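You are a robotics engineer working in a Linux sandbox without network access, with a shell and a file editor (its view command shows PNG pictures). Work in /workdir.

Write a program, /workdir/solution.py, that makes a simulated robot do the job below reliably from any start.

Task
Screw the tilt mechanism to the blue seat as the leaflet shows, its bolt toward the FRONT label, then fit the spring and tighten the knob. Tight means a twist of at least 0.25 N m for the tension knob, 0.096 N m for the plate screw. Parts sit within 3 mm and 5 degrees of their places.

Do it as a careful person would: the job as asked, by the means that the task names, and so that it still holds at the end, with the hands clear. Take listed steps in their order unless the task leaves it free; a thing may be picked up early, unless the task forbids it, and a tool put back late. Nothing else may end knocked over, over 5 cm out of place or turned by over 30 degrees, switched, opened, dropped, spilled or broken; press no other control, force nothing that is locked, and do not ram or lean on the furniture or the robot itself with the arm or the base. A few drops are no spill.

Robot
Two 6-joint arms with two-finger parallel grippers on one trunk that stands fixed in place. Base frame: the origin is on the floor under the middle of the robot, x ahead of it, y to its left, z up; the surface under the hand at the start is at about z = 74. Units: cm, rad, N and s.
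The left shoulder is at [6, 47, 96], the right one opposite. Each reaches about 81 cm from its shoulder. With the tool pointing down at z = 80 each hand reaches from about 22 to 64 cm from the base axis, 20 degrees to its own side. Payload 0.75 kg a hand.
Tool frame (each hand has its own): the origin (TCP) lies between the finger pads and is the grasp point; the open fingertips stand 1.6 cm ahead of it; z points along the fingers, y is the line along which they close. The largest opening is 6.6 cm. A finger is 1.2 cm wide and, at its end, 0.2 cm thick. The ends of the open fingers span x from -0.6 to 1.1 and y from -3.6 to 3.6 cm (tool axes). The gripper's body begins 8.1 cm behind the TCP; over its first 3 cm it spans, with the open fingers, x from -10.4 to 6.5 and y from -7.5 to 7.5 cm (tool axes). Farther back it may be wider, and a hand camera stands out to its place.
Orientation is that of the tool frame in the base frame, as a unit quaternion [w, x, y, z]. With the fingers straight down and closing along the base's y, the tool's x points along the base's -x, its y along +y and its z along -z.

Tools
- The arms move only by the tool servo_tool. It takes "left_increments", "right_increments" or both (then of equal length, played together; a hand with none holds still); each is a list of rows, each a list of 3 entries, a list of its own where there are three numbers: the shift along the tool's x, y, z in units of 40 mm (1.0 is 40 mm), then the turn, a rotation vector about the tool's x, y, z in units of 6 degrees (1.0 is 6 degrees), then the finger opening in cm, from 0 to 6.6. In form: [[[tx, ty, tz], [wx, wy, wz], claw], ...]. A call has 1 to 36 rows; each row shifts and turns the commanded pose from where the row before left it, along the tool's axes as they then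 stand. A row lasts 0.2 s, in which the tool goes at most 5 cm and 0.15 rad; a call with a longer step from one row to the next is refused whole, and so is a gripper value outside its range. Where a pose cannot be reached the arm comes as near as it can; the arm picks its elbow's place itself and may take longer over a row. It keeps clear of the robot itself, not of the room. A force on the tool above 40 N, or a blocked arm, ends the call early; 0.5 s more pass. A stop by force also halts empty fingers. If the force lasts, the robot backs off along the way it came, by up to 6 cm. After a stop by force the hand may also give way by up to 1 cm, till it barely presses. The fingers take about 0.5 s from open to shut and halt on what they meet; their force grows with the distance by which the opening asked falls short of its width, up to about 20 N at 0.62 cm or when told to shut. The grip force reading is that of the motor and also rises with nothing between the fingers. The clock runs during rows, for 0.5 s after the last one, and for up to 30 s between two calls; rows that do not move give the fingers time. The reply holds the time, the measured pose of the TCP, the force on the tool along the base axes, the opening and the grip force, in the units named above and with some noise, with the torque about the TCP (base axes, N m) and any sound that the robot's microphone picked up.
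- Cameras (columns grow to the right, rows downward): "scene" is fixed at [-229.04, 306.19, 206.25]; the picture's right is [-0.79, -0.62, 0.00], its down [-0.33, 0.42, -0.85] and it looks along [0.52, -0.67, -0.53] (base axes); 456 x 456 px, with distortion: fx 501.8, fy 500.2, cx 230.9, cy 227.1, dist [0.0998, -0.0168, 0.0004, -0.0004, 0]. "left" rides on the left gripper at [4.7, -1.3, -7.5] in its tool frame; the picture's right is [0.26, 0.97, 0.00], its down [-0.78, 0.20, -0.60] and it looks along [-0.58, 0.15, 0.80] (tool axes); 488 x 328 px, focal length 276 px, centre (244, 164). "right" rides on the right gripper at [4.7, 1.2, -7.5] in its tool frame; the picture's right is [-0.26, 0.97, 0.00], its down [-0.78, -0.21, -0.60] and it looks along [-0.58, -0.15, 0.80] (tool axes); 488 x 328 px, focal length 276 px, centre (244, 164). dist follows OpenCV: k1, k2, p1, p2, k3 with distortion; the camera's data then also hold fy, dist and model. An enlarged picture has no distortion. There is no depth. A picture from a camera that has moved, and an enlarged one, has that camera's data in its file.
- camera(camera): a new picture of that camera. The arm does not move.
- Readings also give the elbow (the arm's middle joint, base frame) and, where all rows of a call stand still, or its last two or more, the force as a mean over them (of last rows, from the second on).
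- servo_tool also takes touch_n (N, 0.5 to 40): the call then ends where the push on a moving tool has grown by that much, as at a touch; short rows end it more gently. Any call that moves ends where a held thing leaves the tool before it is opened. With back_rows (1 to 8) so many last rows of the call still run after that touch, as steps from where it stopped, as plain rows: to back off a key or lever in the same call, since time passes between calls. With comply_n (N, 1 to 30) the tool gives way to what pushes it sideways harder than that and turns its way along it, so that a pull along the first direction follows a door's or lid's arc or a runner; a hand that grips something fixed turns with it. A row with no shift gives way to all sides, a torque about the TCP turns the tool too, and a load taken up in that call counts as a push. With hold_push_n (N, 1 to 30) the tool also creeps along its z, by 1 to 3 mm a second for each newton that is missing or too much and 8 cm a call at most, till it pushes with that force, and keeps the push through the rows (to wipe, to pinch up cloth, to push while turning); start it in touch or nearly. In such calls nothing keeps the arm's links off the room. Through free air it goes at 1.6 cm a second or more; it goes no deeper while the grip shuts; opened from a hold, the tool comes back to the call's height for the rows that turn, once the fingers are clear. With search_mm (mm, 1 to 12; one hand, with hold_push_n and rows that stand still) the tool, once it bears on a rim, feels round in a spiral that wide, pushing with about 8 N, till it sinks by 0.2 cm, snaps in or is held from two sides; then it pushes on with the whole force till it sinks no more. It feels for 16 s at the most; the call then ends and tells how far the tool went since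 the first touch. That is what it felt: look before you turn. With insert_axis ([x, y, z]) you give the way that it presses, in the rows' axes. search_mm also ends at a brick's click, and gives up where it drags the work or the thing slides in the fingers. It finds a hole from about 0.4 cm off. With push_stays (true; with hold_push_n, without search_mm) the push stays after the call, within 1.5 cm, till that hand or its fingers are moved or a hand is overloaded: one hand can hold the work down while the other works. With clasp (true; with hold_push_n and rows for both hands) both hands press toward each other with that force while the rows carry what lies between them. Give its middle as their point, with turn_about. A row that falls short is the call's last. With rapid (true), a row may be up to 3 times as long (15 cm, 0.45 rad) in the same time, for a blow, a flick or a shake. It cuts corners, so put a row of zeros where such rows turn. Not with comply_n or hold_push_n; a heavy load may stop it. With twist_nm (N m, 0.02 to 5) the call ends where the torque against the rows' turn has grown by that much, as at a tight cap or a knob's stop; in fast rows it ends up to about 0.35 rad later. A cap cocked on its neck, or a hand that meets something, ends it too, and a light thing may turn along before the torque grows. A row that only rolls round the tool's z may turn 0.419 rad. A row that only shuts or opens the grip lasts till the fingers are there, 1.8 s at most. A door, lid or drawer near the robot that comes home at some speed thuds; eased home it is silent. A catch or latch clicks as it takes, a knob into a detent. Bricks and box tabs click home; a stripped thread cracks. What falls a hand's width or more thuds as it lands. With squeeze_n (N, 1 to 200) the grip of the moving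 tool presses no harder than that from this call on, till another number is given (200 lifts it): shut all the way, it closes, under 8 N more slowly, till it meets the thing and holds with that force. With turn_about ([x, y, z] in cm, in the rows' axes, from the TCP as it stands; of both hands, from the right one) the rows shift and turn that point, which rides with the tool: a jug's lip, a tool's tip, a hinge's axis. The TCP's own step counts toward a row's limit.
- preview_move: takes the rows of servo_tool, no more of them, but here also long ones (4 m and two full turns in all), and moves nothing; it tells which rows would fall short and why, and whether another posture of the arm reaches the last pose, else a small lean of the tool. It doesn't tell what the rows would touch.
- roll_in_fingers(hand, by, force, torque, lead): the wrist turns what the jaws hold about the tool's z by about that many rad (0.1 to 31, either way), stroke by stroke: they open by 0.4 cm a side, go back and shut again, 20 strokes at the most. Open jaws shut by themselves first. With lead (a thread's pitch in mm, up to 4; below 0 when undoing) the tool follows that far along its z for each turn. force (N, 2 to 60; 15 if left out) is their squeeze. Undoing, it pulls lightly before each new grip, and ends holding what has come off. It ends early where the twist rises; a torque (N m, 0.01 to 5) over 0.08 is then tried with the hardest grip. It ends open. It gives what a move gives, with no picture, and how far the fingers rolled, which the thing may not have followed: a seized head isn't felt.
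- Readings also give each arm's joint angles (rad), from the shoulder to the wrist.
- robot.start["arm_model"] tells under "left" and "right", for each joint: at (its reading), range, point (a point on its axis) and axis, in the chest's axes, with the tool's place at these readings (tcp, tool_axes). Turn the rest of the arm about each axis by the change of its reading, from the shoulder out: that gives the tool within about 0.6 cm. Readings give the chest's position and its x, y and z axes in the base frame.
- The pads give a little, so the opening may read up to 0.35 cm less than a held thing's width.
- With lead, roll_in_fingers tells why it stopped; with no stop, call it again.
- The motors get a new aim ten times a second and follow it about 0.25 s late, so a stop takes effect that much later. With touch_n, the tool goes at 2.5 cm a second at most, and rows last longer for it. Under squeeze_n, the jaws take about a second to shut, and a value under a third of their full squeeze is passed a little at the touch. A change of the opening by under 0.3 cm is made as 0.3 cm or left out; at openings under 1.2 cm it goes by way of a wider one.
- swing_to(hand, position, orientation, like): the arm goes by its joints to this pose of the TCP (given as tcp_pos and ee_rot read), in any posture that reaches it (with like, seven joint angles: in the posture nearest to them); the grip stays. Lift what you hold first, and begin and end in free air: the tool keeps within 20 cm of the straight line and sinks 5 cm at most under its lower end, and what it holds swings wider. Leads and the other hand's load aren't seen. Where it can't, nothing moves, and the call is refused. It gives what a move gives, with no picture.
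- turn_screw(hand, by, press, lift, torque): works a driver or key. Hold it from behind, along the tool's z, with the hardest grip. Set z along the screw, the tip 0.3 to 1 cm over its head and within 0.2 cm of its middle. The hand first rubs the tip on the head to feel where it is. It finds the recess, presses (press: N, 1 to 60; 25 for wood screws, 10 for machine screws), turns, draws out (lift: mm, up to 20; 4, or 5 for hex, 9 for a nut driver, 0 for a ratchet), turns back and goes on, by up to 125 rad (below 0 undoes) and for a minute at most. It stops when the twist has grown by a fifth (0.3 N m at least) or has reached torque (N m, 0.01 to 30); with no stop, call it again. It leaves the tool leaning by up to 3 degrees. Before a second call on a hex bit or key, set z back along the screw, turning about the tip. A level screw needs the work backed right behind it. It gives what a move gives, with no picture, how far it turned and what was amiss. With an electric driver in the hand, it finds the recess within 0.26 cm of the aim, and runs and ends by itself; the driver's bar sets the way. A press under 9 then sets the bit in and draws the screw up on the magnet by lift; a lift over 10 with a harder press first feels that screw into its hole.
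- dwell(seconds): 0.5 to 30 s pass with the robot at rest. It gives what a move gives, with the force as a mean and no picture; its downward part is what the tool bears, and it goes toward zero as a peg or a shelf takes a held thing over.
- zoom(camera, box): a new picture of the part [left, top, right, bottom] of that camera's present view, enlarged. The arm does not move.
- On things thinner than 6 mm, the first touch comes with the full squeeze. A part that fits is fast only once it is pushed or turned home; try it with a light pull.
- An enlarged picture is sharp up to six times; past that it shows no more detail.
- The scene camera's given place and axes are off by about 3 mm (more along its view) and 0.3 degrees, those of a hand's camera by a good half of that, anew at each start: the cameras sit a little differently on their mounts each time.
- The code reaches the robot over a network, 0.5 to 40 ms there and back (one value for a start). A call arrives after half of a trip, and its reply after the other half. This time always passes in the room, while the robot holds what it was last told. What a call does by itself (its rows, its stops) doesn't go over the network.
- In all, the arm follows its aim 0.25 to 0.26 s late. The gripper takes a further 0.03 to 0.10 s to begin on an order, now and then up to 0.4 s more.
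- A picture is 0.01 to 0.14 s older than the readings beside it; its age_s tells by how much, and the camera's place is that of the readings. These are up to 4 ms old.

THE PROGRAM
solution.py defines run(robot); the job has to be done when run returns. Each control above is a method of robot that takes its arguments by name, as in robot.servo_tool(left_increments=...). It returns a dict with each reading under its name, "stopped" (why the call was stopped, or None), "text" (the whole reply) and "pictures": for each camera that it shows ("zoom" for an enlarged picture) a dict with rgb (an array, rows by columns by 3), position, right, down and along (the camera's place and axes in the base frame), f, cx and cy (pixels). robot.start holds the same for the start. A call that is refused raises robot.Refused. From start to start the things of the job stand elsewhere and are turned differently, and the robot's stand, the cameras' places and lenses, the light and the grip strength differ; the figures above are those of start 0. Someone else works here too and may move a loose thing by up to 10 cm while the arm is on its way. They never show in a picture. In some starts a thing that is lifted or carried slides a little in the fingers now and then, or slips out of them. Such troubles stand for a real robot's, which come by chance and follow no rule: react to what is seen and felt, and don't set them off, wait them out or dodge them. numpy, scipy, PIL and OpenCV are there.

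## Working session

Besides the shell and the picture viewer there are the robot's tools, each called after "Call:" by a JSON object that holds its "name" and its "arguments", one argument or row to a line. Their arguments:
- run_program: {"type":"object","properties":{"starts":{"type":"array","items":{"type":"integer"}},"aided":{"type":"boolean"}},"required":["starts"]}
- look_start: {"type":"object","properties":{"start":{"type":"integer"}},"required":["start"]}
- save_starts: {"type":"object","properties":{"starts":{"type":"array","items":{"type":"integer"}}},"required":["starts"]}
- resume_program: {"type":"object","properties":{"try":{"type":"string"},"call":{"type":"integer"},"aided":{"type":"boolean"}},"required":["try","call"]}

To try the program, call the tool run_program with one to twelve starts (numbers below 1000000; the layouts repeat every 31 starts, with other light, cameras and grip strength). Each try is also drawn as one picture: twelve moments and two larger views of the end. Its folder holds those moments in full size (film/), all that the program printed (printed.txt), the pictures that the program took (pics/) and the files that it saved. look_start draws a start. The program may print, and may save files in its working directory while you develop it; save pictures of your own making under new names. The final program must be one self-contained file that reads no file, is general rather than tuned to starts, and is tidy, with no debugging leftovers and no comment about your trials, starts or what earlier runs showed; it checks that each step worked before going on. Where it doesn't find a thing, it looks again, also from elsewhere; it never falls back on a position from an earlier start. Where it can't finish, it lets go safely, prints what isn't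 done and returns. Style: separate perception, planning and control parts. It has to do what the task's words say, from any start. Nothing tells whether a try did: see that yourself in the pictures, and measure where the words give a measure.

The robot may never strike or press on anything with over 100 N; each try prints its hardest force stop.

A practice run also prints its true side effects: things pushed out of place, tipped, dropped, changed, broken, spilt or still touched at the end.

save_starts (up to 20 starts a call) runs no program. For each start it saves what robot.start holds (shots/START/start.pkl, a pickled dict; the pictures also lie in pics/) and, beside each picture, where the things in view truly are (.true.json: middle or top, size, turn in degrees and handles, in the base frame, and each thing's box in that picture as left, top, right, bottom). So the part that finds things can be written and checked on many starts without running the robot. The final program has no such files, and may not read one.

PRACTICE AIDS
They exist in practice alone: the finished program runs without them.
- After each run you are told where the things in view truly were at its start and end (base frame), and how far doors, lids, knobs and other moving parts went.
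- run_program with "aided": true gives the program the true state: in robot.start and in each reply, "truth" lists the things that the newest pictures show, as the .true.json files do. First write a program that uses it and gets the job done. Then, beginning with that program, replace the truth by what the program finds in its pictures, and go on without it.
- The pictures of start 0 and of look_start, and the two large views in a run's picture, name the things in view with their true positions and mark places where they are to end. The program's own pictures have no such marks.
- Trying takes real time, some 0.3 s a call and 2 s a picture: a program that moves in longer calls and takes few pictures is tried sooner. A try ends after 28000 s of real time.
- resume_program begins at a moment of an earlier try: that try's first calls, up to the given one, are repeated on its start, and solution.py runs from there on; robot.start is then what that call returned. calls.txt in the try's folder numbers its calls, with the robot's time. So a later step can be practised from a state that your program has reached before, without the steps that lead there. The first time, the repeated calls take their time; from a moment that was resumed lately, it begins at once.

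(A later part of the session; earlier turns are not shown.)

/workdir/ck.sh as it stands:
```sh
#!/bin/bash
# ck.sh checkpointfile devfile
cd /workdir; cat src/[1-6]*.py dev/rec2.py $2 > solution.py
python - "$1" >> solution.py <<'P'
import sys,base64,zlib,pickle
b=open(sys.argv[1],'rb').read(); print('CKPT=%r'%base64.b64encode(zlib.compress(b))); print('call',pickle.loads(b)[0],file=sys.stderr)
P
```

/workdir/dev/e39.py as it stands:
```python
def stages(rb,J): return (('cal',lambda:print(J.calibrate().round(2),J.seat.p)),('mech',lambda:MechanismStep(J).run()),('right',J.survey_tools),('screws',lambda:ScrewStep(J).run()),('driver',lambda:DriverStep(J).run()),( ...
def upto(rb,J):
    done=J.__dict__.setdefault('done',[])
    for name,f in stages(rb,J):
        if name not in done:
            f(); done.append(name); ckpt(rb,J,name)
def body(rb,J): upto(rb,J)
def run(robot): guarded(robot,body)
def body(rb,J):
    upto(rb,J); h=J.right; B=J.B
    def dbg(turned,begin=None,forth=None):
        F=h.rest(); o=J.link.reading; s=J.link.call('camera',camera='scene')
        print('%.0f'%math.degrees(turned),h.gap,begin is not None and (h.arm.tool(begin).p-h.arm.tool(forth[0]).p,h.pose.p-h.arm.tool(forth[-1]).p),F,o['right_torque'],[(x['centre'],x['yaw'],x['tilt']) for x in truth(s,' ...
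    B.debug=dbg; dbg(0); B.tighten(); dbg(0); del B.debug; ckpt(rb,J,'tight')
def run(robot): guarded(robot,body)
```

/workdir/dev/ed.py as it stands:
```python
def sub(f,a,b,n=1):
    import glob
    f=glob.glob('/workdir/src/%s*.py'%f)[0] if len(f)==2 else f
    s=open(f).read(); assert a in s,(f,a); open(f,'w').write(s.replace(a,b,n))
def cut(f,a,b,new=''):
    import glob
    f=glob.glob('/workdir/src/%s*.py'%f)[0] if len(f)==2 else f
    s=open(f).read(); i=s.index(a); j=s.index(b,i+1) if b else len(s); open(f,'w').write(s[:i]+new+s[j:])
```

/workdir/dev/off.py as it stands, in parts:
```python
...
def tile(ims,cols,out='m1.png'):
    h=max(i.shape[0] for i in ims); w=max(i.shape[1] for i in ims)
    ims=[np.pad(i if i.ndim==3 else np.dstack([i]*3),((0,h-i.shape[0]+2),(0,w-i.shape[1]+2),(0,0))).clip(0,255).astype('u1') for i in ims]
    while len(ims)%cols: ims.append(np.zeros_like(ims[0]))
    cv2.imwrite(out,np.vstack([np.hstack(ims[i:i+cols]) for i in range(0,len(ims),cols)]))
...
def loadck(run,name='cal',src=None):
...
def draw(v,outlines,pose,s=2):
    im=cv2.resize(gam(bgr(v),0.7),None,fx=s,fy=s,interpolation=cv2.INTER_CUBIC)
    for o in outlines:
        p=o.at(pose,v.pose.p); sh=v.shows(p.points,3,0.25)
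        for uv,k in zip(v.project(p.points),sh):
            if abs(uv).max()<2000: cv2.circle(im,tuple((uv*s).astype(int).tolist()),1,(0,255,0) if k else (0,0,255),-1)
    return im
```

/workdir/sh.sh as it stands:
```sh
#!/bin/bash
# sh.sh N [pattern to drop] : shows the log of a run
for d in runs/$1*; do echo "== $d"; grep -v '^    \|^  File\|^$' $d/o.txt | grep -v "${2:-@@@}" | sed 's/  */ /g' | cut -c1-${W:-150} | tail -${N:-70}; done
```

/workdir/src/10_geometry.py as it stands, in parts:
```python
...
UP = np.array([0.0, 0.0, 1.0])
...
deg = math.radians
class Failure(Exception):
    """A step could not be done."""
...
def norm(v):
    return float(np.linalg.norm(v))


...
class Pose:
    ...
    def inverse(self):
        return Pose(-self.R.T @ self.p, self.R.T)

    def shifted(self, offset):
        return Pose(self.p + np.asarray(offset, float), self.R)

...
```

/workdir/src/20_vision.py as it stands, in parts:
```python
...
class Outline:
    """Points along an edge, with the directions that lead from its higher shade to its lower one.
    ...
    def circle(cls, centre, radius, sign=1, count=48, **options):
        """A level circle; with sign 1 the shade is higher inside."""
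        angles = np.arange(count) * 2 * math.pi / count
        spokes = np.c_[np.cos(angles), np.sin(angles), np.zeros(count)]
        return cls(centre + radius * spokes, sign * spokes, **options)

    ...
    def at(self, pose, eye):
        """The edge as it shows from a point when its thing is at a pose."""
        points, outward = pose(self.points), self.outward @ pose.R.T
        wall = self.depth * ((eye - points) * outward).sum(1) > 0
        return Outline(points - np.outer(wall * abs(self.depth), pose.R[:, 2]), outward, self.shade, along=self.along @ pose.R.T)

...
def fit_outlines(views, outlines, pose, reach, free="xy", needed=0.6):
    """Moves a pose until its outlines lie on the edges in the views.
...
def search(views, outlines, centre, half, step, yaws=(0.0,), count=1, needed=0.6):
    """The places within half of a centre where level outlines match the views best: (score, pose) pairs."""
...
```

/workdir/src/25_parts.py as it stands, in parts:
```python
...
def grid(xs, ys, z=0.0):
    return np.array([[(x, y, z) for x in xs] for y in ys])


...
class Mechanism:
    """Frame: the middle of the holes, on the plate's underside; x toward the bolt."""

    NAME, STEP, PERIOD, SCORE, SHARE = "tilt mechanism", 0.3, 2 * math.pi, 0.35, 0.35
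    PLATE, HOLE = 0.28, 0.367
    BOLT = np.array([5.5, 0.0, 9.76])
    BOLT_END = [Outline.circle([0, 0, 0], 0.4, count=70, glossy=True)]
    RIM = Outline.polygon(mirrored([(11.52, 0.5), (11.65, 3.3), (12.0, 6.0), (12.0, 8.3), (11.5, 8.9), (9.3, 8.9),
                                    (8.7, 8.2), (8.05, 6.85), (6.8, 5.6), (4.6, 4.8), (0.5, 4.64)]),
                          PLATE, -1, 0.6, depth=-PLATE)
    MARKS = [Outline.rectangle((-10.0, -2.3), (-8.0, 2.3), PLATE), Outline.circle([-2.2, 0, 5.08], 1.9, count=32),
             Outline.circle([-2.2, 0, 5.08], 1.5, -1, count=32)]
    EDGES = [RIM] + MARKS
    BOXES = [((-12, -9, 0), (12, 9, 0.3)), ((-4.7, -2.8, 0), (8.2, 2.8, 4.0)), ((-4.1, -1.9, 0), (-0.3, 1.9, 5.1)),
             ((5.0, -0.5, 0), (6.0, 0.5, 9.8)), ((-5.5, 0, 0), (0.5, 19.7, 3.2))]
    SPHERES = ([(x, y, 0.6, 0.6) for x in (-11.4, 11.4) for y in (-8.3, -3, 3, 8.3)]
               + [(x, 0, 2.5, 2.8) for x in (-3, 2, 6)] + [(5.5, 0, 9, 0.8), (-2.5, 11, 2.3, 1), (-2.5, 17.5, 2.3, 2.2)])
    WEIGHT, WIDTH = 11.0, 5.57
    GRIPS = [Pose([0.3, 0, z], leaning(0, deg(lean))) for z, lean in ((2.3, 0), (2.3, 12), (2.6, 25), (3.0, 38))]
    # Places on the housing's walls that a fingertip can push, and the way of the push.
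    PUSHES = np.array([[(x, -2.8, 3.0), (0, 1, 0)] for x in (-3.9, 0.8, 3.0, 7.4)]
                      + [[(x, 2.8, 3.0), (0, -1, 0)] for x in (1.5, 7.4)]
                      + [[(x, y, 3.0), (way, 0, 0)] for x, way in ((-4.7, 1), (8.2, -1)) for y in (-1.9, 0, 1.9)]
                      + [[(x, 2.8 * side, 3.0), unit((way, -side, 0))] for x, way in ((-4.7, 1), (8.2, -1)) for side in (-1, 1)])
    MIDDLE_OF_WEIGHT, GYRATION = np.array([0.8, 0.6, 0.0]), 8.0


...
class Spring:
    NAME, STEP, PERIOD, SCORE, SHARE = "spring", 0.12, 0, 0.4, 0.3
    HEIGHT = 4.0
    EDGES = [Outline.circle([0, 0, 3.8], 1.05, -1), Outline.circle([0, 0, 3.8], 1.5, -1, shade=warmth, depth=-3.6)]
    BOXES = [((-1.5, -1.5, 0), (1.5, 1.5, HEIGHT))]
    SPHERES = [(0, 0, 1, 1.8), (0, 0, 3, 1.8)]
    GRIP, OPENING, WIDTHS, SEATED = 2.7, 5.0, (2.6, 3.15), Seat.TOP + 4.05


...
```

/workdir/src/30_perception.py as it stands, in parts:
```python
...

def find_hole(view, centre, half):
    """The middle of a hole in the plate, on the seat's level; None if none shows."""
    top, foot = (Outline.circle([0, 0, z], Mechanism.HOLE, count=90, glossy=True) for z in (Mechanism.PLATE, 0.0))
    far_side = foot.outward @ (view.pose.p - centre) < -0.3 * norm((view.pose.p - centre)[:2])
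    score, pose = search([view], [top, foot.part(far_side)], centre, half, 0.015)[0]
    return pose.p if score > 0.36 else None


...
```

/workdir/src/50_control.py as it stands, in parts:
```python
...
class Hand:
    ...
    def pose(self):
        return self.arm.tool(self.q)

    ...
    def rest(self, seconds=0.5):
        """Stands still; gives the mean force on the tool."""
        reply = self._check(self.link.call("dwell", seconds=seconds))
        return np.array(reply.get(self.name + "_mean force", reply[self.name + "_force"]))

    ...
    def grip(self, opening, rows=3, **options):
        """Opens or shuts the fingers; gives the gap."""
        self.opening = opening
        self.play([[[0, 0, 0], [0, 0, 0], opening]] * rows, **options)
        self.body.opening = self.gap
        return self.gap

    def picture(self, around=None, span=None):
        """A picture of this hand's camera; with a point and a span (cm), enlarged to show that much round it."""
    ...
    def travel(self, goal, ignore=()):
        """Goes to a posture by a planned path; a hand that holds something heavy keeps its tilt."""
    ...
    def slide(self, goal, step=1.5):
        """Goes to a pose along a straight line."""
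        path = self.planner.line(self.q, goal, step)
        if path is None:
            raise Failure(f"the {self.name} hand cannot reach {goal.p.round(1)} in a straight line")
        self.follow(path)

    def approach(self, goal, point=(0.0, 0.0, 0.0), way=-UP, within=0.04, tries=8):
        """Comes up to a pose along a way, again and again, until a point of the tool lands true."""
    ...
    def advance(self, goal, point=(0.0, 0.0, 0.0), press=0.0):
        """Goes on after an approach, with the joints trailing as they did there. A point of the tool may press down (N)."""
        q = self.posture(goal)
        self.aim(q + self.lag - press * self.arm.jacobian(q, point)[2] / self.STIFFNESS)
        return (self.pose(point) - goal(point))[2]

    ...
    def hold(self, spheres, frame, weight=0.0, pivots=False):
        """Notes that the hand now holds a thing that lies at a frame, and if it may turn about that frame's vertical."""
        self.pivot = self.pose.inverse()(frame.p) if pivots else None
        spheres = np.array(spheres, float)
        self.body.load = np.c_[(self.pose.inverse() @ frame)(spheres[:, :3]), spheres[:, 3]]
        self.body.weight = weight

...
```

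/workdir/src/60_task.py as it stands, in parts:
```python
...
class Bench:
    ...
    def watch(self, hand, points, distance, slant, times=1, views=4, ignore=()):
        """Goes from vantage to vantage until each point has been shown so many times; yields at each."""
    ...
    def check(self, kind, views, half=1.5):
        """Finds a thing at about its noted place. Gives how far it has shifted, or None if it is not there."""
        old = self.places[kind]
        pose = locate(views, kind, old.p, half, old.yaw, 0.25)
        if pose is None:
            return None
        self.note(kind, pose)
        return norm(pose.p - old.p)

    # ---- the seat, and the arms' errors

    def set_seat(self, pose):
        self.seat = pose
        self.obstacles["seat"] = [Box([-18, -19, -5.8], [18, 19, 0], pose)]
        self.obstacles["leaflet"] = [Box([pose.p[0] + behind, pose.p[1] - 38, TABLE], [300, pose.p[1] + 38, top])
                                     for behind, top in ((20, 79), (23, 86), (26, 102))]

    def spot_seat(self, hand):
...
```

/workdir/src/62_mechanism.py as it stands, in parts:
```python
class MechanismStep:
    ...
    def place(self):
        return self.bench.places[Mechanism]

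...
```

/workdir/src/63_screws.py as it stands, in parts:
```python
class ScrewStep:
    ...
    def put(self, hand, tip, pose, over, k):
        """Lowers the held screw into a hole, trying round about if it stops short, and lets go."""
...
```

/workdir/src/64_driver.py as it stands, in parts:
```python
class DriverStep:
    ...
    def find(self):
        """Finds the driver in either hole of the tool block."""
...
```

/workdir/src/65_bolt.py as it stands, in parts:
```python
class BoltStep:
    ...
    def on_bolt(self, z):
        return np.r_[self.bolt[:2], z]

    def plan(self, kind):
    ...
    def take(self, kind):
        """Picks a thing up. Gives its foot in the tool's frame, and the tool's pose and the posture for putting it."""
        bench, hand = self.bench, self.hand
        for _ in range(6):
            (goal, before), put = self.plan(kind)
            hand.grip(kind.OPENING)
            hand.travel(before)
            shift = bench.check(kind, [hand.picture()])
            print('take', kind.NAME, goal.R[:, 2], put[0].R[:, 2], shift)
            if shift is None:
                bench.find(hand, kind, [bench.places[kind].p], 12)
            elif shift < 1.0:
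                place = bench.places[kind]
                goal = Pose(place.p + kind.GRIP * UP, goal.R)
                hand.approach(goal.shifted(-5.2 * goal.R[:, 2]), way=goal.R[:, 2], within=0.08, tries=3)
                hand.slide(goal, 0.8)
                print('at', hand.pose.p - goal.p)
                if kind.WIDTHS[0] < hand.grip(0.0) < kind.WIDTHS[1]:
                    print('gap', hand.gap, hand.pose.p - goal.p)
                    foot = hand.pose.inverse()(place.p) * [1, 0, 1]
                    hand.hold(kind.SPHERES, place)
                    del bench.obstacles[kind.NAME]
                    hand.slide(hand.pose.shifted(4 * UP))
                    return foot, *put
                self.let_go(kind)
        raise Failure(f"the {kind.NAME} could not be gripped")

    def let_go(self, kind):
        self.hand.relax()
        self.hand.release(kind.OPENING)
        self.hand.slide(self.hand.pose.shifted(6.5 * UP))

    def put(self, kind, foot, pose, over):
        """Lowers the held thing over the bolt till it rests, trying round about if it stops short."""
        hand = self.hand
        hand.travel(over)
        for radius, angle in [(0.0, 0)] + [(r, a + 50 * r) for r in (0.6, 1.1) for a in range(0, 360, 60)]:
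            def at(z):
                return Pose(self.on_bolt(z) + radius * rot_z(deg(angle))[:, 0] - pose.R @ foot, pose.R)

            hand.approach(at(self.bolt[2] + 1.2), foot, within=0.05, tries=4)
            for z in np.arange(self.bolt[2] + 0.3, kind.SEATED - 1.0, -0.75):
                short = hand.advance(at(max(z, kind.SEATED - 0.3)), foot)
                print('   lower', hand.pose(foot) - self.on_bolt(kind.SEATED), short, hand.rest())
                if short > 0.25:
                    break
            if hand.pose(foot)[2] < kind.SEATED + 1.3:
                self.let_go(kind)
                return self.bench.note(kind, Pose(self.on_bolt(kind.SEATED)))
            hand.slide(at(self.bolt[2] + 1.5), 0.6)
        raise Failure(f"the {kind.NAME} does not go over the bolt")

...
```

```bash
cd /workdir; cat > /tmp/e.py <<'E'
exec(open('dev/ed.py').read())
sub('25',"BOLT_END = [Outline.circle([0, 0, 0], 0.4, count=70, glossy=True)]","BOLT_END = [Outline.circle([0, 0, 0], 0.3, count=70, glossy=True), Outline.circle([0, 0, -0.2], 0.4, glossy=True)]")
sub('30','''def find_hole(''','''def stands_at(view, kind, pose):
    """Whether the best match for a round thing, in a picture from any side, is at a place."""
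    score, found = search([view], kind.EDGES, pose.p, 3.0, kind.STEP, needed=0.25)[0]
    print('      stands %.2f' % score, found.p - pose.p)
    return score > 0.6 * kind.SCORE and norm(found.p - pose.p) < 0.7


def find_hole(''')
sub('60','''    # ---- the seat, and''','''    def look_again(self, hand, kind):
        """Finds a round thing anew: at its noted place from nearly above, else round about. Gives how far it has shifted."""
        old = self.places[kind].p
        for _ in range(3):
            top = self.places[kind].p + kind.HEIGHT * UP
            views = [hand.picture(top, 10) for _ in self.watch(
                hand, top + grid([-2, 2], [-2, 2], 0.3), (14, 24), (0, deg(25)), 2, 2, [kind.NAME])]
            if views and self.check(kind, views) is not None:
                return norm(self.places[kind].p - old)
            self.find(hand, kind, [old], 12)
        raise Failure(f"the {kind.NAME} is not seen well")

    # ---- the seat, and''')
cut('65',"        for _ in range(6):\n            (goal, before)","    def let_go",'''        for attempt in range(6):
            shift = bench.look_again(hand, kind)
            place, ((goal, before), put) = bench.places[kind], self.plan(kind)
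            hand.grip(kind.OPENING)
            hand.travel(before)
            print('take', kind.NAME, goal.R[:, 2], put[0].R[:, 2], shift)
            if stands_at(hand.picture(), kind, place) or (attempt and shift < 0.5):
                hand.approach(goal.shifted(-5.2 * goal.R[:, 2]), way=goal.R[:, 2], within=0.08, tries=3)
                hand.slide(goal, 0.8)
                print('at', hand.pose.p - goal.p)
                if kind.WIDTHS[0] < hand.grip(0.0) < kind.WIDTHS[1]:
                    print('gap', hand.gap, hand.pose.p - goal.p)
                    foot = hand.pose.inverse()(place.p) * [1, 0, 1]
                    hand.hold(kind.SPHERES, place)
                    del bench.obstacles[kind.NAME]
                    hand.slide(hand.pose.shifted(4 * UP))
                    return foot, *put
                self.let_go(kind)
        raise Failure(f"the {kind.NAME} could not be gripped")

''')
E
python /tmp/e.py; ./ck.sh runs/070_start0/driver.ck dev/e39.py
```

```text
call 802
```

Call:
{"name": "resume_program", "arguments": {
  "try": "070_start0",
  "call": 802,
  "aided": true
}}

```text
start 0: the program ran to its end; ended at 887 s after 54 calls; force stops 0; side effects: none; picture: runs/072_start0/film.png
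truly, at the start (base frame, cm): blue typist seat middle [47.0, 3.5, 76.9], turned -90.0 degrees; tilt mechanism middle [47.9, 42.5, 78.9], turned -103.0 degrees; tension knob middle [41.6, -31.6, 76.4], turned -64.0 degrees; plate screw middle [33.4, -34.1, 76.2], turned -84.0 degrees; electric cross screwdriver middle [53.2, -35.9, 89.9], turned -114.0 degrees; way bar (green end pushed in: it drives in; red: o middle [52.7, -35.7, 84.8], slid to 0.5 (shut -0.5, open 0.5); cross screwdriver middle [56.6, -28.3, 84.1], turned -114.0 degrees; screw block middle [32.9, -28.9, 75.0], turned -84.0 degrees; tool block middle [54.9, -32.0, 77.5], turned -114.0 degrees
truly, at the end (base frame, cm): blue typist seat middle [47.0, 3.5, 76.9], turned -91.0 degrees; tilt mechanism middle [52.3, 3.4, 84.7], turned -90.0 degrees; tension spring middle [50.9, -18.2, 76.0], turned -159.0 degrees; tension knob middle [41.6, -31.6, 76.4], turned -64.0 degrees; plate screw middle [39.4, -6.9, 79.5], turned -150.0 degrees; plate screw middle [54.4, -7.1, 79.5], turned 39.0 degrees; cross screwdriver middle [56.4, -28.2, 84.1], turned -114.0 degrees; electric cross screwdriver middle [53.0, -36.0, 89.9], turned -107.0 degrees; leaflet middle [79.0, -4.1, 87.3], turned -93.0 degrees; tool block middle [54.9, -32.0, 77.5], turned -114.0 degrees; screw block middle [32.7, -29.0, 75.0], turned -83.0 degrees
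truly, parts that move: way bar (green end pushed in: it drives in; red: o slides from -5 (shut) to 5 (open) mm: 5 at the start, 5 to 5 on the way, 5 at the end; electric cross screwdriver shaft turns from 0 (shut) to 360 (open) degrees: -9174.6 at the start, -9174.6 to -9174.6 on the way, -9174.6 at the end
Failure('the spring is not seen well')
```

```bash
cd /workdir; W=230 N=120 ./sh.sh 072
```

```text
== runs/072_start0
#806 bolt 0.80 [-0.08 0.04 0. ]
#856 Traceback (most recent call last):
<run_path>.Failure: the spring is not seen well
#856 real 43 s, 55 calls
```

```bash
cd /workdir; cat > t40.py <<'E'
exec(open('dev/off.py').read())
J,V,L=loadck('runs/072_start0','driver','runs/070_start0')
print([(k,L[k][0]) for k in V])
ims=[]
for k in [k for k in V if L[k][0]=='zoom'][1:7]:
    v=V[k]; s,p=search([v],Spring.EDGES,J.places[Spring].p,1.5,0.12,[0],2,0.25)[0]
    q,sh=fit_outlines([v],Spring.EDGES,p,0.24,'xy',0.25)
    print(k,s,sh,q.p); ims.append(draw(v,Spring.EDGES,q,1))
tile(ims,3)
E
python t40.py
```

```text
[(806, 'zoom'), (809, 'zoom'), (812, 'zoom'), (815, 'camera'), (820, 'camera'), (824, 'zoom'), (827, 'zoom'), (830, 'camera'), (834, 'camera'), (838, 'camera'), (841, 'zoom'), (844, 'zoom'), (848, 'camera'), (852, 'camera'), (856, 'camera')]
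809 0.7596118450164795 0.284528897843826 [ 51.187 -17.385  74.   ]
812 0.7412474751472473 0.13238051982269594 [ 51.19  -17.395  74.   ]
824 0.6972041130065918 0.16197651377197117 [ 51.144 -17.337  74.   ]
827 0.7376399636268616 0.11688128728423848 [ 51.271 -17.322  74.   ]
841 0.670680582523346 0.10638513106865834 [ 51.269 -17.376  74.   ]
844 0.6612440347671509 0.1334584020357238 [ 51.211 -17.277  74.   ]
```

View /workdir/m1.png

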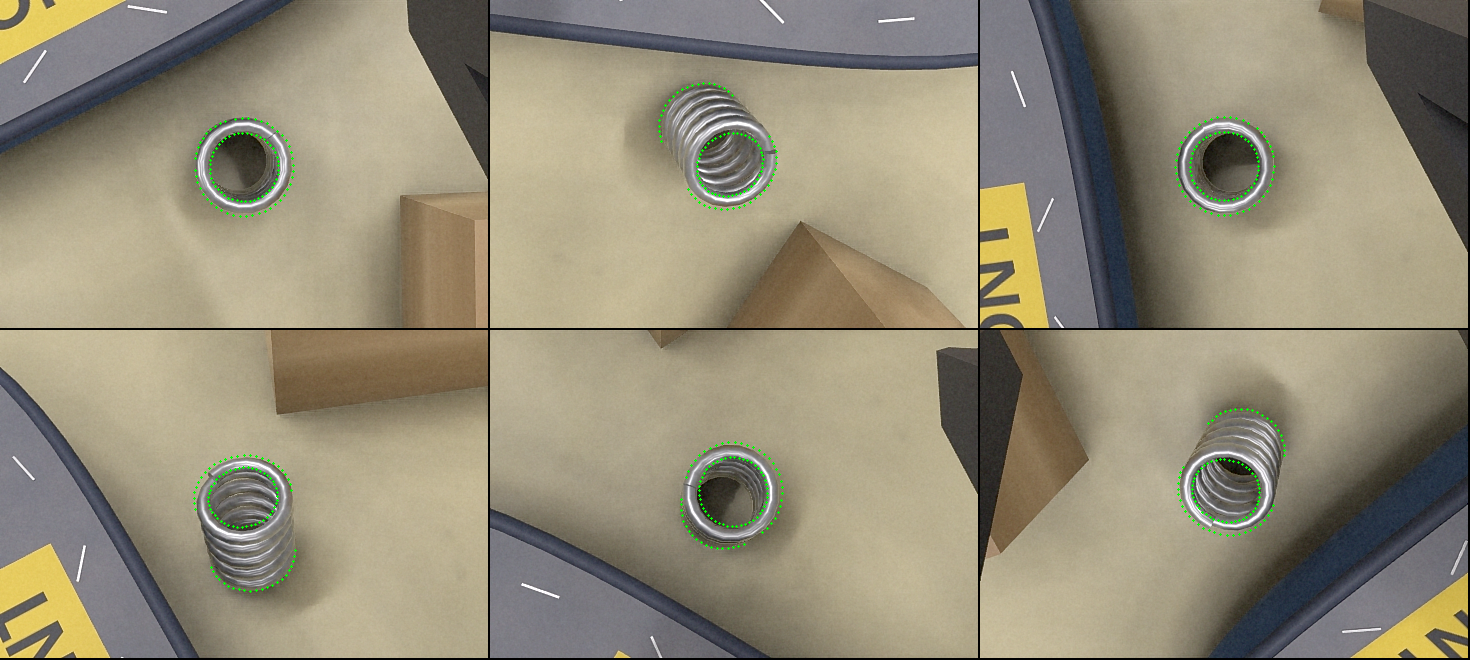

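```bash
cd /workdir; cat > t42.py <<'E'
exec(open('dev/off.py').read())
J,V,L=loadck('runs/072_start0','driver','runs/070_start0')
for ri,ro in ((1.05,1.5),(1.05,1.45),(1.05,1.42),(1.02,1.42),(1.08,1.42),(1.0,1.4)):
    E=[Outline.circle([0, 0, 3.8], ri, -1), Outline.circle([0, 0, 3.8], ro, -1, shade=warmth, depth=-3.6)]
    r=[]
    for k in list(V)[1:]:
        v=V[k]; s,p=search([v],E,J.places[Spring].p,1.5,0.12,[0],2,0.25)[0]
        q,sh=fit_outlines([v],E,p,0.24,'xy',0.25); r.append((s,sh))
    print(ri,ro,np.array(r).T.round(2))
E
python t42.py
```

```text
1.05 1.5 [[0.76 0.74 0.73 0.64 0.7  0.74 0.67 0.68 0.67 0.67 0.66 0.67 0.67 0.64]
 [0.28 0.13 0.71 0.69 0.16 0.12 0.63 0.51 0.61 0.11 0.13 0.67 0.66 0.57]]
1.05 1.45 [[0.7  0.73 0.73 0.66 0.67 0.74 0.66 0.71 0.68 0.67 0.69 0.67 0.68 0.65]
 [0.36 0.2  0.74 0.7  0.38 0.14 0.67 0.54 0.66 0.15 0.2  0.72 0.67 0.62]]
1.05 1.42 [[0.66 0.72 0.72 0.66 0.65 0.73 0.64 0.72 0.66 0.65 0.7  0.68 0.71 0.64]
 [0.41 0.38 0.75 0.69 0.41 0.3  0.68 0.54 0.68 0.19 0.3  0.73 0.67 0.64]]
1.02 1.42 [[0.65 0.71 0.72 0.66 0.65 0.71 0.64 0.71 0.65 0.64 0.68 0.66 0.7  0.6 ]
 [0.43 0.38 0.74 0.68 0.41 0.3  0.66 0.5  0.67 0.2  0.21 0.72 0.66 0.63]]
1.08 1.42 [[0.66 0.72 0.72 0.66 0.65 0.74 0.64 0.73 0.67 0.65 0.7  0.68 0.7  0.65]
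 [0.31 0.35 0.75 0.68 0.35 0.3  0.68 0.57 0.68 0.3  0.35 0.73 0.68 0.66]]
1.0 1.4 [[0.65 0.71 0.72 0.67 0.65 0.71 0.64 0.71 0.66 0.64 0.68 0.66 0.7  0.59]
 [0.43 0.37 0.73 0.66 0.33 0.31 0.63 0.47 0.64 0.32 0.26 0.71 0.64 0.61]]
```

```bash
cd /workdir; cat > /tmp/e.py <<'E'
exec(open('dev/ed.py').read())
sub('25',"Outline.circle([0, 0, 3.8], 1.5, -1","Outline.circle([0, 0, 3.8], 1.43, -1")
sub('60',"hand.picture(top, 10)","hand.picture()")
sub('60',"(14, 24), (0, deg(25)), 2, 2, [kind.NAME])]","(17, 26), (0, deg(25)), 2, 2, [kind.NAME])]")
E
python /tmp/e.py; ./ck.sh runs/070_start0/driver.ck dev/e39.py
```

```text
call 802
```

Call:
{"name": "resume_program", "arguments": {
  "try": "070_start0",
  "call": 802,
  "aided": true
}}

```text
start 0: the program ran to its end; ended at 1034 s after 203 calls; force stops 0; side effects: ty knob is still touched; picture: runs/073_start0/film.png
truly, at the start (base frame, cm): blue typist seat middle [47.0, 3.5, 76.9], turned -90.0 degrees; tilt mechanism middle [47.9, 42.5, 78.9], turned -103.0 degrees; tension knob middle [41.6, -31.6, 76.4], turned -64.0 degrees; plate screw middle [33.4, -34.1, 76.2], turned -84.0 degrees; electric cross screwdriver middle [53.2, -35.9, 89.9], turned -114.0 degrees; way bar (green end pushed in: it drives in; red: o middle [52.7, -35.7, 84.8], slid to 0.5 (shut -0.5, open 0.5); cross screwdriver middle [56.6, -28.3, 84.1], turned -114.0 degrees; screw block middle [32.9, -28.9, 75.0], turned -84.0 degrees; tool block middle [54.9, -32.0, 77.5], turned -114.0 degrees
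truly, at the end (base frame, cm): blue typist seat middle [47.0, 3.5, 76.9], turned -91.0 degrees; tilt mechanism middle [52.3, 3.4, 84.7], turned -90.0 degrees; tension spring middle [47.1, -2.0, 85.9], turned -129.0 degrees; tension knob middle [48.0, -2.1, 93.7], turned -39.0 degrees; plate screw middle [54.4, -7.1, 79.5], turned 39.0 degrees; plate screw middle [39.6, 14.1, 79.5], turned 145.0 degrees; cross screwdriver middle [56.4, -28.2, 84.1], turned -114.0 degrees; leaflet middle [79.0, -4.1, 87.3], turned -93.0 degrees; electric cross screwdriver middle [53.0, -36.0, 89.9], turned -107.0 degrees; tool block middle [54.9, -32.0, 77.5], turned -114.0 degrees
truly, parts that move: way bar (green end pushed in: it drives in; red: o slides from -5 (shut) to 5 (open) mm: 5 at the start, 5 to 5 on the way, 5 at the end; electric cross screwdriver shaft turns from 0 (shut) to 360 (open) degrees: -9174.6 at the start, -9174.6 to -9174.6 on the way, -9174.6 at the end
Failure('the tension knob does not go over the bolt')
```

```bash
cd /workdir; W=230 N=120 ./sh.sh 073
```

```text
== runs/073_start0
#806 bolt 0.79 [-0.06 0.04 0. ]
#815 take spring [ 0.573 0.541 -0.616] [ 0.229 0.754 -0.616] 0.05468239174120742
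#817 stands 0.39 [1.68 1.92 0. ]
#829 take spring [ 0.573 0.541 -0.616] [ 0.229 0.754 -0.616] 0.02488264511086997
#831 stands 0.42 [1.8 1.92 0. ]
#834 at [-0.02 0.013 -0.006]
#835 gap 2.83 [-0.015 0.059 -0.022]
#836 REFUSED swing_to it found no way there; nothing moved
#838 REFUSED swing_to it found no way there; nothing moved
#847 lower [-0.022 -0.009 6.002] -0.00798275353450606 [0.54 0.43 0.86]
#849 lower [-0.003 -0.028 5.308] 0.04816703372473796 [0.39 0.2 0.88]
#851 lower [ 0.055 -0.007 4.572] 0.062464657182403016 [0.71 0.54 0.8 ]
#853 lower [ 0.069 -0.041 3.816] 0.05595973128889398 [0.33 0.26 0.95]
#855 lower [ 0.049 -0.076 3.05 ] 0.040340229880186484 [0.49 0.21 0.83]
#857 lower [ 0.093 -0.055 2.278] 0.017595444811405514 [0.45 0.13 0.97]
#859 lower [ 0.072 -0.088 1.518] 0.007838813713263448 [ 0.17 -0.22 0.88]
#861 lower [ 0.069 -0.094 0.747] -0.01349048510520845 [0.72 0.14 1.04]
#863 lower [ 0.081 -0.061 0.119] 0.10883851594219607 [ 0.33 -0.6 2.63]
#865 lower [0.137 0.057 0.103] 0.40255607253473613 [-1.66 -1.72 5.49]
#878 take tension knob [ 0.236 0.105 -0.966] [ 0.173 0.193 -0.966] 0.024954535686330808
#880 stands 0.97 [-0.15 0. 0. ]
#883 at [-0.008 0.029 -0.004]
#884 gap 5.34 [ 0.085 0.077 -0.02 ]
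#896 lower [0.041 0.027 4.083] 0.2728715915708193 [6.53 7.26 0.17]
#901 lower [0.605 0.335 4.186] 0.37562192739042644 [6.88 7.45 0.32]
#906 lower [0.052 0.616 4.03 ] 0.219874874080503 [7.08 7.71 0.11]
#908 lower [0.052 0.587 3.298] 0.23821446047661254 [6.43 7.04 0.01]
#910 lower [0.111 0.606 2.7 ] 0.3899187969598614 [ 5.86 6.59 -0.19]
#917 lower [-0.489 0.274 3.955] 0.14499629887889398 [5.97 6.68 0. ]
#919 lower [-0.505 0.28 3.23 ] 0.17039147881874328 [ 5.96 6.73 -0.18]
#921 lower [-0.493 0.271 2.622] 0.3124670125726965 [ 5.36 6.17 -0.28]
#926 lower [-0.515 -0.278 3.985] 0.17543718280283827 [5.81 6.53 0.13]
#928 lower [-0.525 -0.288 3.296] 0.23620170216301517 [5.53 6.1 0.01]
#930 lower [-0.524 -0.299 2.739] 0.4288142081153694 [4.45 5.53 0.13]
#937 lower [-0.014 -0.584 3.816] 0.006495509740929606 [ 5.17 5.63 -0.81]
#939 lower [-0.013 -0.577 3.221] 0.16073922558999243 [ 6.17 6.37 -0.13]
#941 lower [ 0.081 -0.52 2.807] 0.49656879950717325 [ 5.57 6.01 -0.38]
#946 lower [ 0.536 -0.211 4.18 ] 0.3704782583679531 [5.83 6.51 0.11]
#957 lower [0.656 0.862 3.55 ] -0.2600359291991907 [7.09 7.69 0.15]
#959 lower [0.69 0.896 2.938] -0.12202719393464179 [6.87 7.58 0.01]
#961 lower [0.685 0.87 2.115] -0.19532738811838612 [ 6.97 7.56 -0.09]
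#963 lower [0.73 0.915 1.79 ] 0.2296880227602287 [6.1 6.95 1.46]
#965 lower [0.848 1.022 1.715] 0.9045585110850851 [5.19 5.98 3.05]
#972 lower [-0.416 0.997 3.92 ] 0.10974017501631295 [6.36 7.34 0.19]
#974 lower [-0.428 1.016 3.242] 0.18230794264830763 [ 6.12 7.05 -0.13]
#976 lower [-0.41 0.994 2.496] 0.18579432617553948 [ 6.25 6.73 -0.23]
#978 lower [-0.417 0.954 1.873] 0.31281921254488054 [ 4.04 4.59 -0.34]
#983 lower [-0.981 0.074 4.078] 0.26849049844366846 [5.57 6.08 0.25]
#988 lower [-0.574 -0.915 4.085] 0.2748612091442908 [ 4.95 5.62 -0.06]
#995 lower [ 0.43 -0.99 3.952] 0.14160693283437809 [ 6.63 6.71 -0.07]
#997 lower [ 0.464 -0.987 3.41 ] 0.34954298643786785 [ 5.51 6.19 -0.16]
#1002 lower [ 1.123 -0.088 4.1 ] 0.29049055386579425 [6.34 6.88 0.08]
#1003 Traceback (most recent call last):
<run_path>.Failure: the tension knob does not go over the bolt
#1003 real 159 s, 202 calls
```

```bash
cd /workdir; cat > /tmp/e.py <<'E'
exec(open('dev/ed.py').read())
cut('30','def stands_at(','def find_hole(','''def stands_at(view, kind, pose):
    """Whether a picture from any side shows a round thing at a place."""
    score = search([view], kind.EDGES, pose.p, 0.4, kind.STEP, needed=0.25)[0][0]
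    print('      stands %.2f' % score)
    return score > 0.6 * kind.SCORE


''')
cut('65',"            for z in np.arange(self.bolt[2] + 0.3","            if hand.pose(foot)[2] <",'''            for z in np.arange(self.bolt[2] + 0.3, kind.SEATED - 1.0, -0.6):
                short = hand.advance(at(z), foot)
                print('   lower', hand.pose(foot) - self.on_bolt(kind.SEATED), short, hand.rest())
                if short > 0.8:
                    break
''')
E
python /tmp/e.py; ./ck.sh runs/070_start0/driver.ck dev/e39.py
```

```text
call 802
```

Call:
{"name": "resume_program", "arguments": {
  "try": "070_start0",
  "call": 802,
  "aided": true
}}

```text
start 0: the program ran to its end; ended at 1119 s after 298 calls; force stops 0; side effects: ty knob is still touched; picture: runs/074_start0/film.png
truly, at the start (base frame, cm): blue typist seat middle [47.0, 3.5, 76.9], turned -90.0 degrees; tilt mechanism middle [47.9, 42.5, 78.9], turned -103.0 degrees; tension knob middle [41.6, -31.6, 76.4], turned -64.0 degrees; plate screw middle [33.4, -34.1, 76.2], turned -84.0 degrees; electric cross screwdriver middle [53.2, -35.9, 89.9], turned -114.0 degrees; way bar (green end pushed in: it drives in; red: o middle [52.7, -35.7, 84.8], slid to 0.5 (shut -0.5, open 0.5); cross screwdriver middle [56.6, -28.3, 84.1], turned -114.0 degrees; screw block middle [32.9, -28.9, 75.0], turned -84.0 degrees; tool block middle [54.9, -32.0, 77.5], turned -114.0 degrees
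truly, at the end (base frame, cm): blue typist seat middle [47.0, 3.5, 76.9], turned -91.0 degrees; tilt mechanism middle [52.3, 3.4, 84.7], turned -90.0 degrees; tension spring middle [47.1, -2.1, 85.9], turned -130.0 degrees; tension knob middle [48.1, -2.2, 93.3], turned -39.0 degrees; plate screw middle [54.4, -7.1, 79.5], turned 39.0 degrees; plate screw middle [39.6, 14.1, 79.5], turned 145.0 degrees; cross screwdriver middle [56.4, -28.2, 84.1], turned -114.0 degrees; leaflet middle [79.0, -4.1, 87.3], turned -93.0 degrees; electric cross screwdriver middle [53.0, -36.0, 89.9], turned -107.0 degrees; tool block middle [54.9, -32.0, 77.5], turned -114.0 degrees
truly, parts that move: way bar (green end pushed in: it drives in; red: o slides from -5 (shut) to 5 (open) mm: 5 at the start, 5 to 5 on the way, 5 at the end; electric cross screwdriver shaft turns from 0 (shut) to 360 (open) degrees: -9174.6 at the start, -9174.6 to -9174.6 on the way, -9174.6 at the end
Failure('the tension knob does not go over the bolt')
```

```bash
cd /workdir; W=230 N=120 ./sh.sh 074
```

```text
== runs/074_start0
#806 bolt 0.80 [-0.06 0.04 0. ]
#815 take spring [ 0.573 0.541 -0.616] [ 0.229 0.754 -0.616] 0.07741315092830894
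#817 stands 0.30
#822 at [ 0.025 -0.073 0.01 ]
#823 gap 2.83 [ 0.105 0.039 -0.028]
#824 REFUSED swing_to it found no way there; nothing moved
#824 REFUSED swing_to it found no way there; nothing moved
#834 lower [ 0.035 -0.018 6.006] -0.0039009657700432854 [0.12 0.24 0.79]
#836 lower [ 0.093 -0.021 5.452] 0.04210565320839521 [0.44 0.49 0.95]
#838 lower [ 0.104 -0.016 4.833] 0.023419346859554935 [0.69 0.25 1.16]
#840 lower [ 0.1 -0.026 4.21 ] -0.0001906278473313705 [0.62 0.39 0.84]
#842 lower [ 0.141 -0.036 3.621] 0.01139658393475429 [0.73 0.42 0.76]
#844 lower [ 0.127 -0.063 3.084] 0.07387583010394394 [0.27 0.34 0.83]
#846 lower [ 0.128 -0.091 2.41 ] -0.0004144318768624089 [0.49 0.37 0.96]
#848 lower [0.037 0.028 1.831] 0.02053563575300643 [0.63 0.47 0.98]
#850 lower [0.051 0.034 1.223] 0.012521955118046435 [0.33 0.14 0.84]
#852 lower [0.062 0.023 0.619] 0.009153796803772707 [0.79 0.42 0.74]
#854 lower [0.077 0.018 0.062] 0.05175665511852401 [ 0.34 -0.31 2.75]
#856 lower [0.129 0.052 0.048] 0.6382654373913823 [-4.9 -5.89 9.23]
#869 take tension knob [ 0.236 0.105 -0.966] [ 0.173 0.193 -0.966] 0.034104365029173946
#871 stands 0.96
#878 at [ 0.026 -0.011 -0.067]
#879 gap 5.34 [ 0.142 0.158 -0.05 ]
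#889 lower [ 0.048 -0.027 4.001] 0.190721521497224 [6.14 6.9 0.11]
#891 lower [ 0.023 -0.034 3.378] 0.16818381962985995 [ 6.39 7.05 -0.05]
#893 lower [ 0.017 -0.04 2.778] 0.16809697988732353 [ 6.25 6.99 -0.13]
#895 lower [ 0.03 -0.045 2.318] 0.3083133345582354 [ 5.86 5.75 -0.1 ]
#897 lower [0.126 0.064 2.138] 0.7280102872218208 [4.78 4.64 0.43]
#899 lower [0.155 0.07 1.789] 0.9788122483906108 [3.69 4.26 0.1 ]
#904 lower [0.579 0.216 3.816] 0.005833468508072315 [7.47 7.56 0.27]
#906 lower [0.627 0.259 3.431] 0.2209666679185176 [6.47 6.84 0.03]
#908 lower [0.636 0.287 3.012] 0.4023599569383691 [ 4.27 4.73 -0.28]
#910 lower [0.666 0.304 2.521] 0.510590935932612 [5.23 6.08 0. ]
#912 lower [0.646 0.299 2.075] 0.6648404812092821 [5.24 5.69 0.21]
#914 lower [0.7 0.36 1.739] 0.928544217797608 [5.02 5.76 2.83]
#919 lower [0.099 0.619 4.015] 0.20455036061470366 [ 6.13 6.66 -0.22]
#921 lower [0.086 0.599 3.384] 0.1742169673286611 [ 6.65 7.37 -0.29]
#923 lower [0.126 0.637 2.979] 0.3691612265413369 [ 5.85 6.72 -0.16]
#925 lower [0.124 0.654 2.492] 0.48172934127178735 [5.81 6.02 0.07]
#927 lower [0.137 0.661 2.043] 0.6333515600201736 [ 5.35 5.54 -0.1 ]
#929 lower [0.183 0.7 1.723] 0.9134002380724837 [5.33 5.73 2.53]
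#938 lower [-0.459 0.224 3.828] 0.017730671731641223 [ 6.47 7.41 -0.18]
#940 lower [-0.443 0.295 3.468] 0.25796790803973124 [5.88 6.51 0.07]
#942 lower [-0.426 0.299 2.965] 0.35451164913628475 [ 6.07 6.5 -0.27]
#944 lower [-0.431 0.282 2.455] 0.4447845696220014 [ 3.88 4.53 -0.57]
#946 lower [-0.407 0.307 2.076] 0.6662252765470669 [ 4.97 5.19 -0.23]
#948 lower [-0.301 0.332 1.797] 0.9870010852600188 [5.12 5.22 3.16]
#953 lower [-0.462 -0.277 4.137] 0.32699896872108525 [6.2 6.58 0.11]
#955 lower [-0.462 -0.274 3.597] 0.3866642177299866 [ 5.47 5.93 -0.09]
#957 lower [-0.427 -0.222 3.211] 0.6005930369891814 [4.7 5.1 0.15]
#959 lower [-0.431 -0.248 2.755] 0.7445301567864249 [ 4.62 4.63 -0.04]
#961 lower [-0.433 -0.232 2.305] 0.8954320030831298 [ 4.27 4.29 -0.14]
#966 lower [ 0.029 -0.572 4.051] 0.24102845222567737 [6.24 6.88 0.08]
#968 lower [ 0.021 -0.567 3.495] 0.2847847068887148 [5.57 6.2 0.09]
#970 lower [ 0.054 -0.549 3.098] 0.4881532812167251 [ 5.28 5.84 -0.17]
#972 lower [ 0.066 -0.548 2.694] 0.6843308984784642 [ 4.78 4.96 -0.09]
#974 lower [ 0.11 -0.512 2.217] 0.8069788962586841 [4.29 4.36 0.43]
#983 lower [ 0.471 -0.273 3.938] 0.1279015358252309 [ 5.42 5.78 -0.34]
#985 lower [ 0.491 -0.291 3.297] 0.08733646660392935 [ 6.01 6.44 -0.08]
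#987 lower [ 0.471 -0.27 2.78 ] 0.17022044346198584 [ 6.16 6.6 -0.17]
#989 lower [ 0.56 -0.21 2.557] 0.5472099926350893 [ 4.9 5.28 -0.37]
#991 lower [ 0.522 -0.221 1.963] 0.5531953711699487 [ 5.06 5.54 -0.27]
#993 lower [ 0.534 -0.17 1.622] 0.8118360947003396 [3.58 4.27 0.11]
#1004 lower [0.753 1.004 4.107] 0.2968822868008516 [6.97 7.5 0.23]
#1006 lower [0.8 1.041 3.759] 0.5487917311576496 [ 5.53 6.18 -0.53]
#1008 lower [0.778 1.019 2.954] 0.344206667991628 [ 6.94 7.59 -0.03]
#1010 lower [0.755 0.985 2.338] 0.327749014847285 [ 6.91 7.8 -0.25]
#1012 lower [0.796 1.046 1.96 ] 0.5497032471536443 [ 6.64 6.98 -0.21]
#1014 lower [0.907 1.133 1.72 ] 0.9095415587118794 [5.72 6.9 2.05]
#1021 lower [-0.415 0.986 3.841] 0.030784262691582853 [ 6.25 6.98 -0.04]
#1023 lower [-0.388 1.023 3.411] 0.2007522973908209 [6.44 7.39 0.36]
#1025 lower [-0.399 1.01 2.795] 0.18458148026601862 [ 6.23 7.4 -0.31]
#1027 lower [-0.368 1.053 2.392] 0.38159536522631754 [ 5.19 5.79 -0.33]
#1029 lower [-0.394 1.025 1.807] 0.3972440276893252 [ 5.56 6.4 -0.23]
#1031 lower [-0.222 1.129 1.776] 0.9662324428389297 [5.24 5.82 3.27]
#1038 lower [-1.08 0.113 4.149] 0.3385796837611963 [ 5.17 5.98 -0.27]
#1040 lower [-1.06 0.116 3.706] 0.4957029011642504 [ 4.76 5.54 -0.03]
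#1042 lower [-1.091 0.066 3.087] 0.4766872436762952 [5.27 6.01 0.03]
#1044 lower [-1.066 0.103 2.555] 0.5451241105628952 [ 3.93 4.25 -0.54]
#1046 lower [-1.057 0.103 2.192] 0.7822465137944903 [ 4. 4.51 -0.22]
#1048 lower [-1.024 0.183 1.844] 1.0339427520673041 [3.32 3.84 0.37]
#1053 lower [-0.618 -0.925 3.96 ] 0.14994689236128522 [ 5.82 6.37 -0.23]
#1055 lower [-0.563 -0.903 3.63 ] 0.42000211575846436 [5.23 5.64 0.09]
#1057 lower [-0.583 -0.909 3.035] 0.4248479514479584 [ 3.01 3.62 -1.12]
#1059 lower [-0.547 -0.889 2.701] 0.6908537754498241 [ 4.39 4.64 -0.16]
#1061 lower [-0.529 -0.858 2.367] 0.957284435173051 [3.64 3.96 0.06]
#1066 lower [ 0.405 -1.004 3.805] -0.0052788148167906 [5.62 6.02 0. ]
#1068 lower [ 0.462 -0.94 3.474] 0.2636080232721554 [5.61 6.14 0.17]
#1070 lower [ 0.505 -0.92 3.119] 0.5089642023302474 [ 5.68 5.59 -0.26]
#1072 lower [ 0.476 -0.95 2.548] 0.5383662321918194 [ 4.94 5.26 -0.25]
#1074 lower [ 0.484 -0.922 2.094] 0.6841326397779426 [4.3 4.8 0.02]
#1076 lower [ 0.566 -0.843 1.816] 1.0057568852643328 [2.28 2.37 0.74]
#1087 lower [ 1.03 -0.065 3.634] -0.17593079934788136 [6.55 7.34 0.17]
#1089 lower [ 1.067 -0.061 3.186] -0.023818961786062687 [6.35 6.94 0.11]
#1091 lower [ 1.055 -0.063 2.518] -0.09164094067637052 [6.43 7.07 0.03]
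#1093 lower [ 1.04 -0.12 1.877] -0.1331978366032871 [ 6.64 6.97 -0.45]
#1095 lower [1.085 0.034 1.759] 0.3488662679525021 [5.98 6.2 1.99]
#1097 lower [1.135 0.097 1.741] 0.9305705534537339 [4.6 4.5 4.51]
#1098 Traceback (most recent call last):
<run_path>.Failure: the tension knob does not go over the bolt
#1098 real 225 s, 297 calls
```

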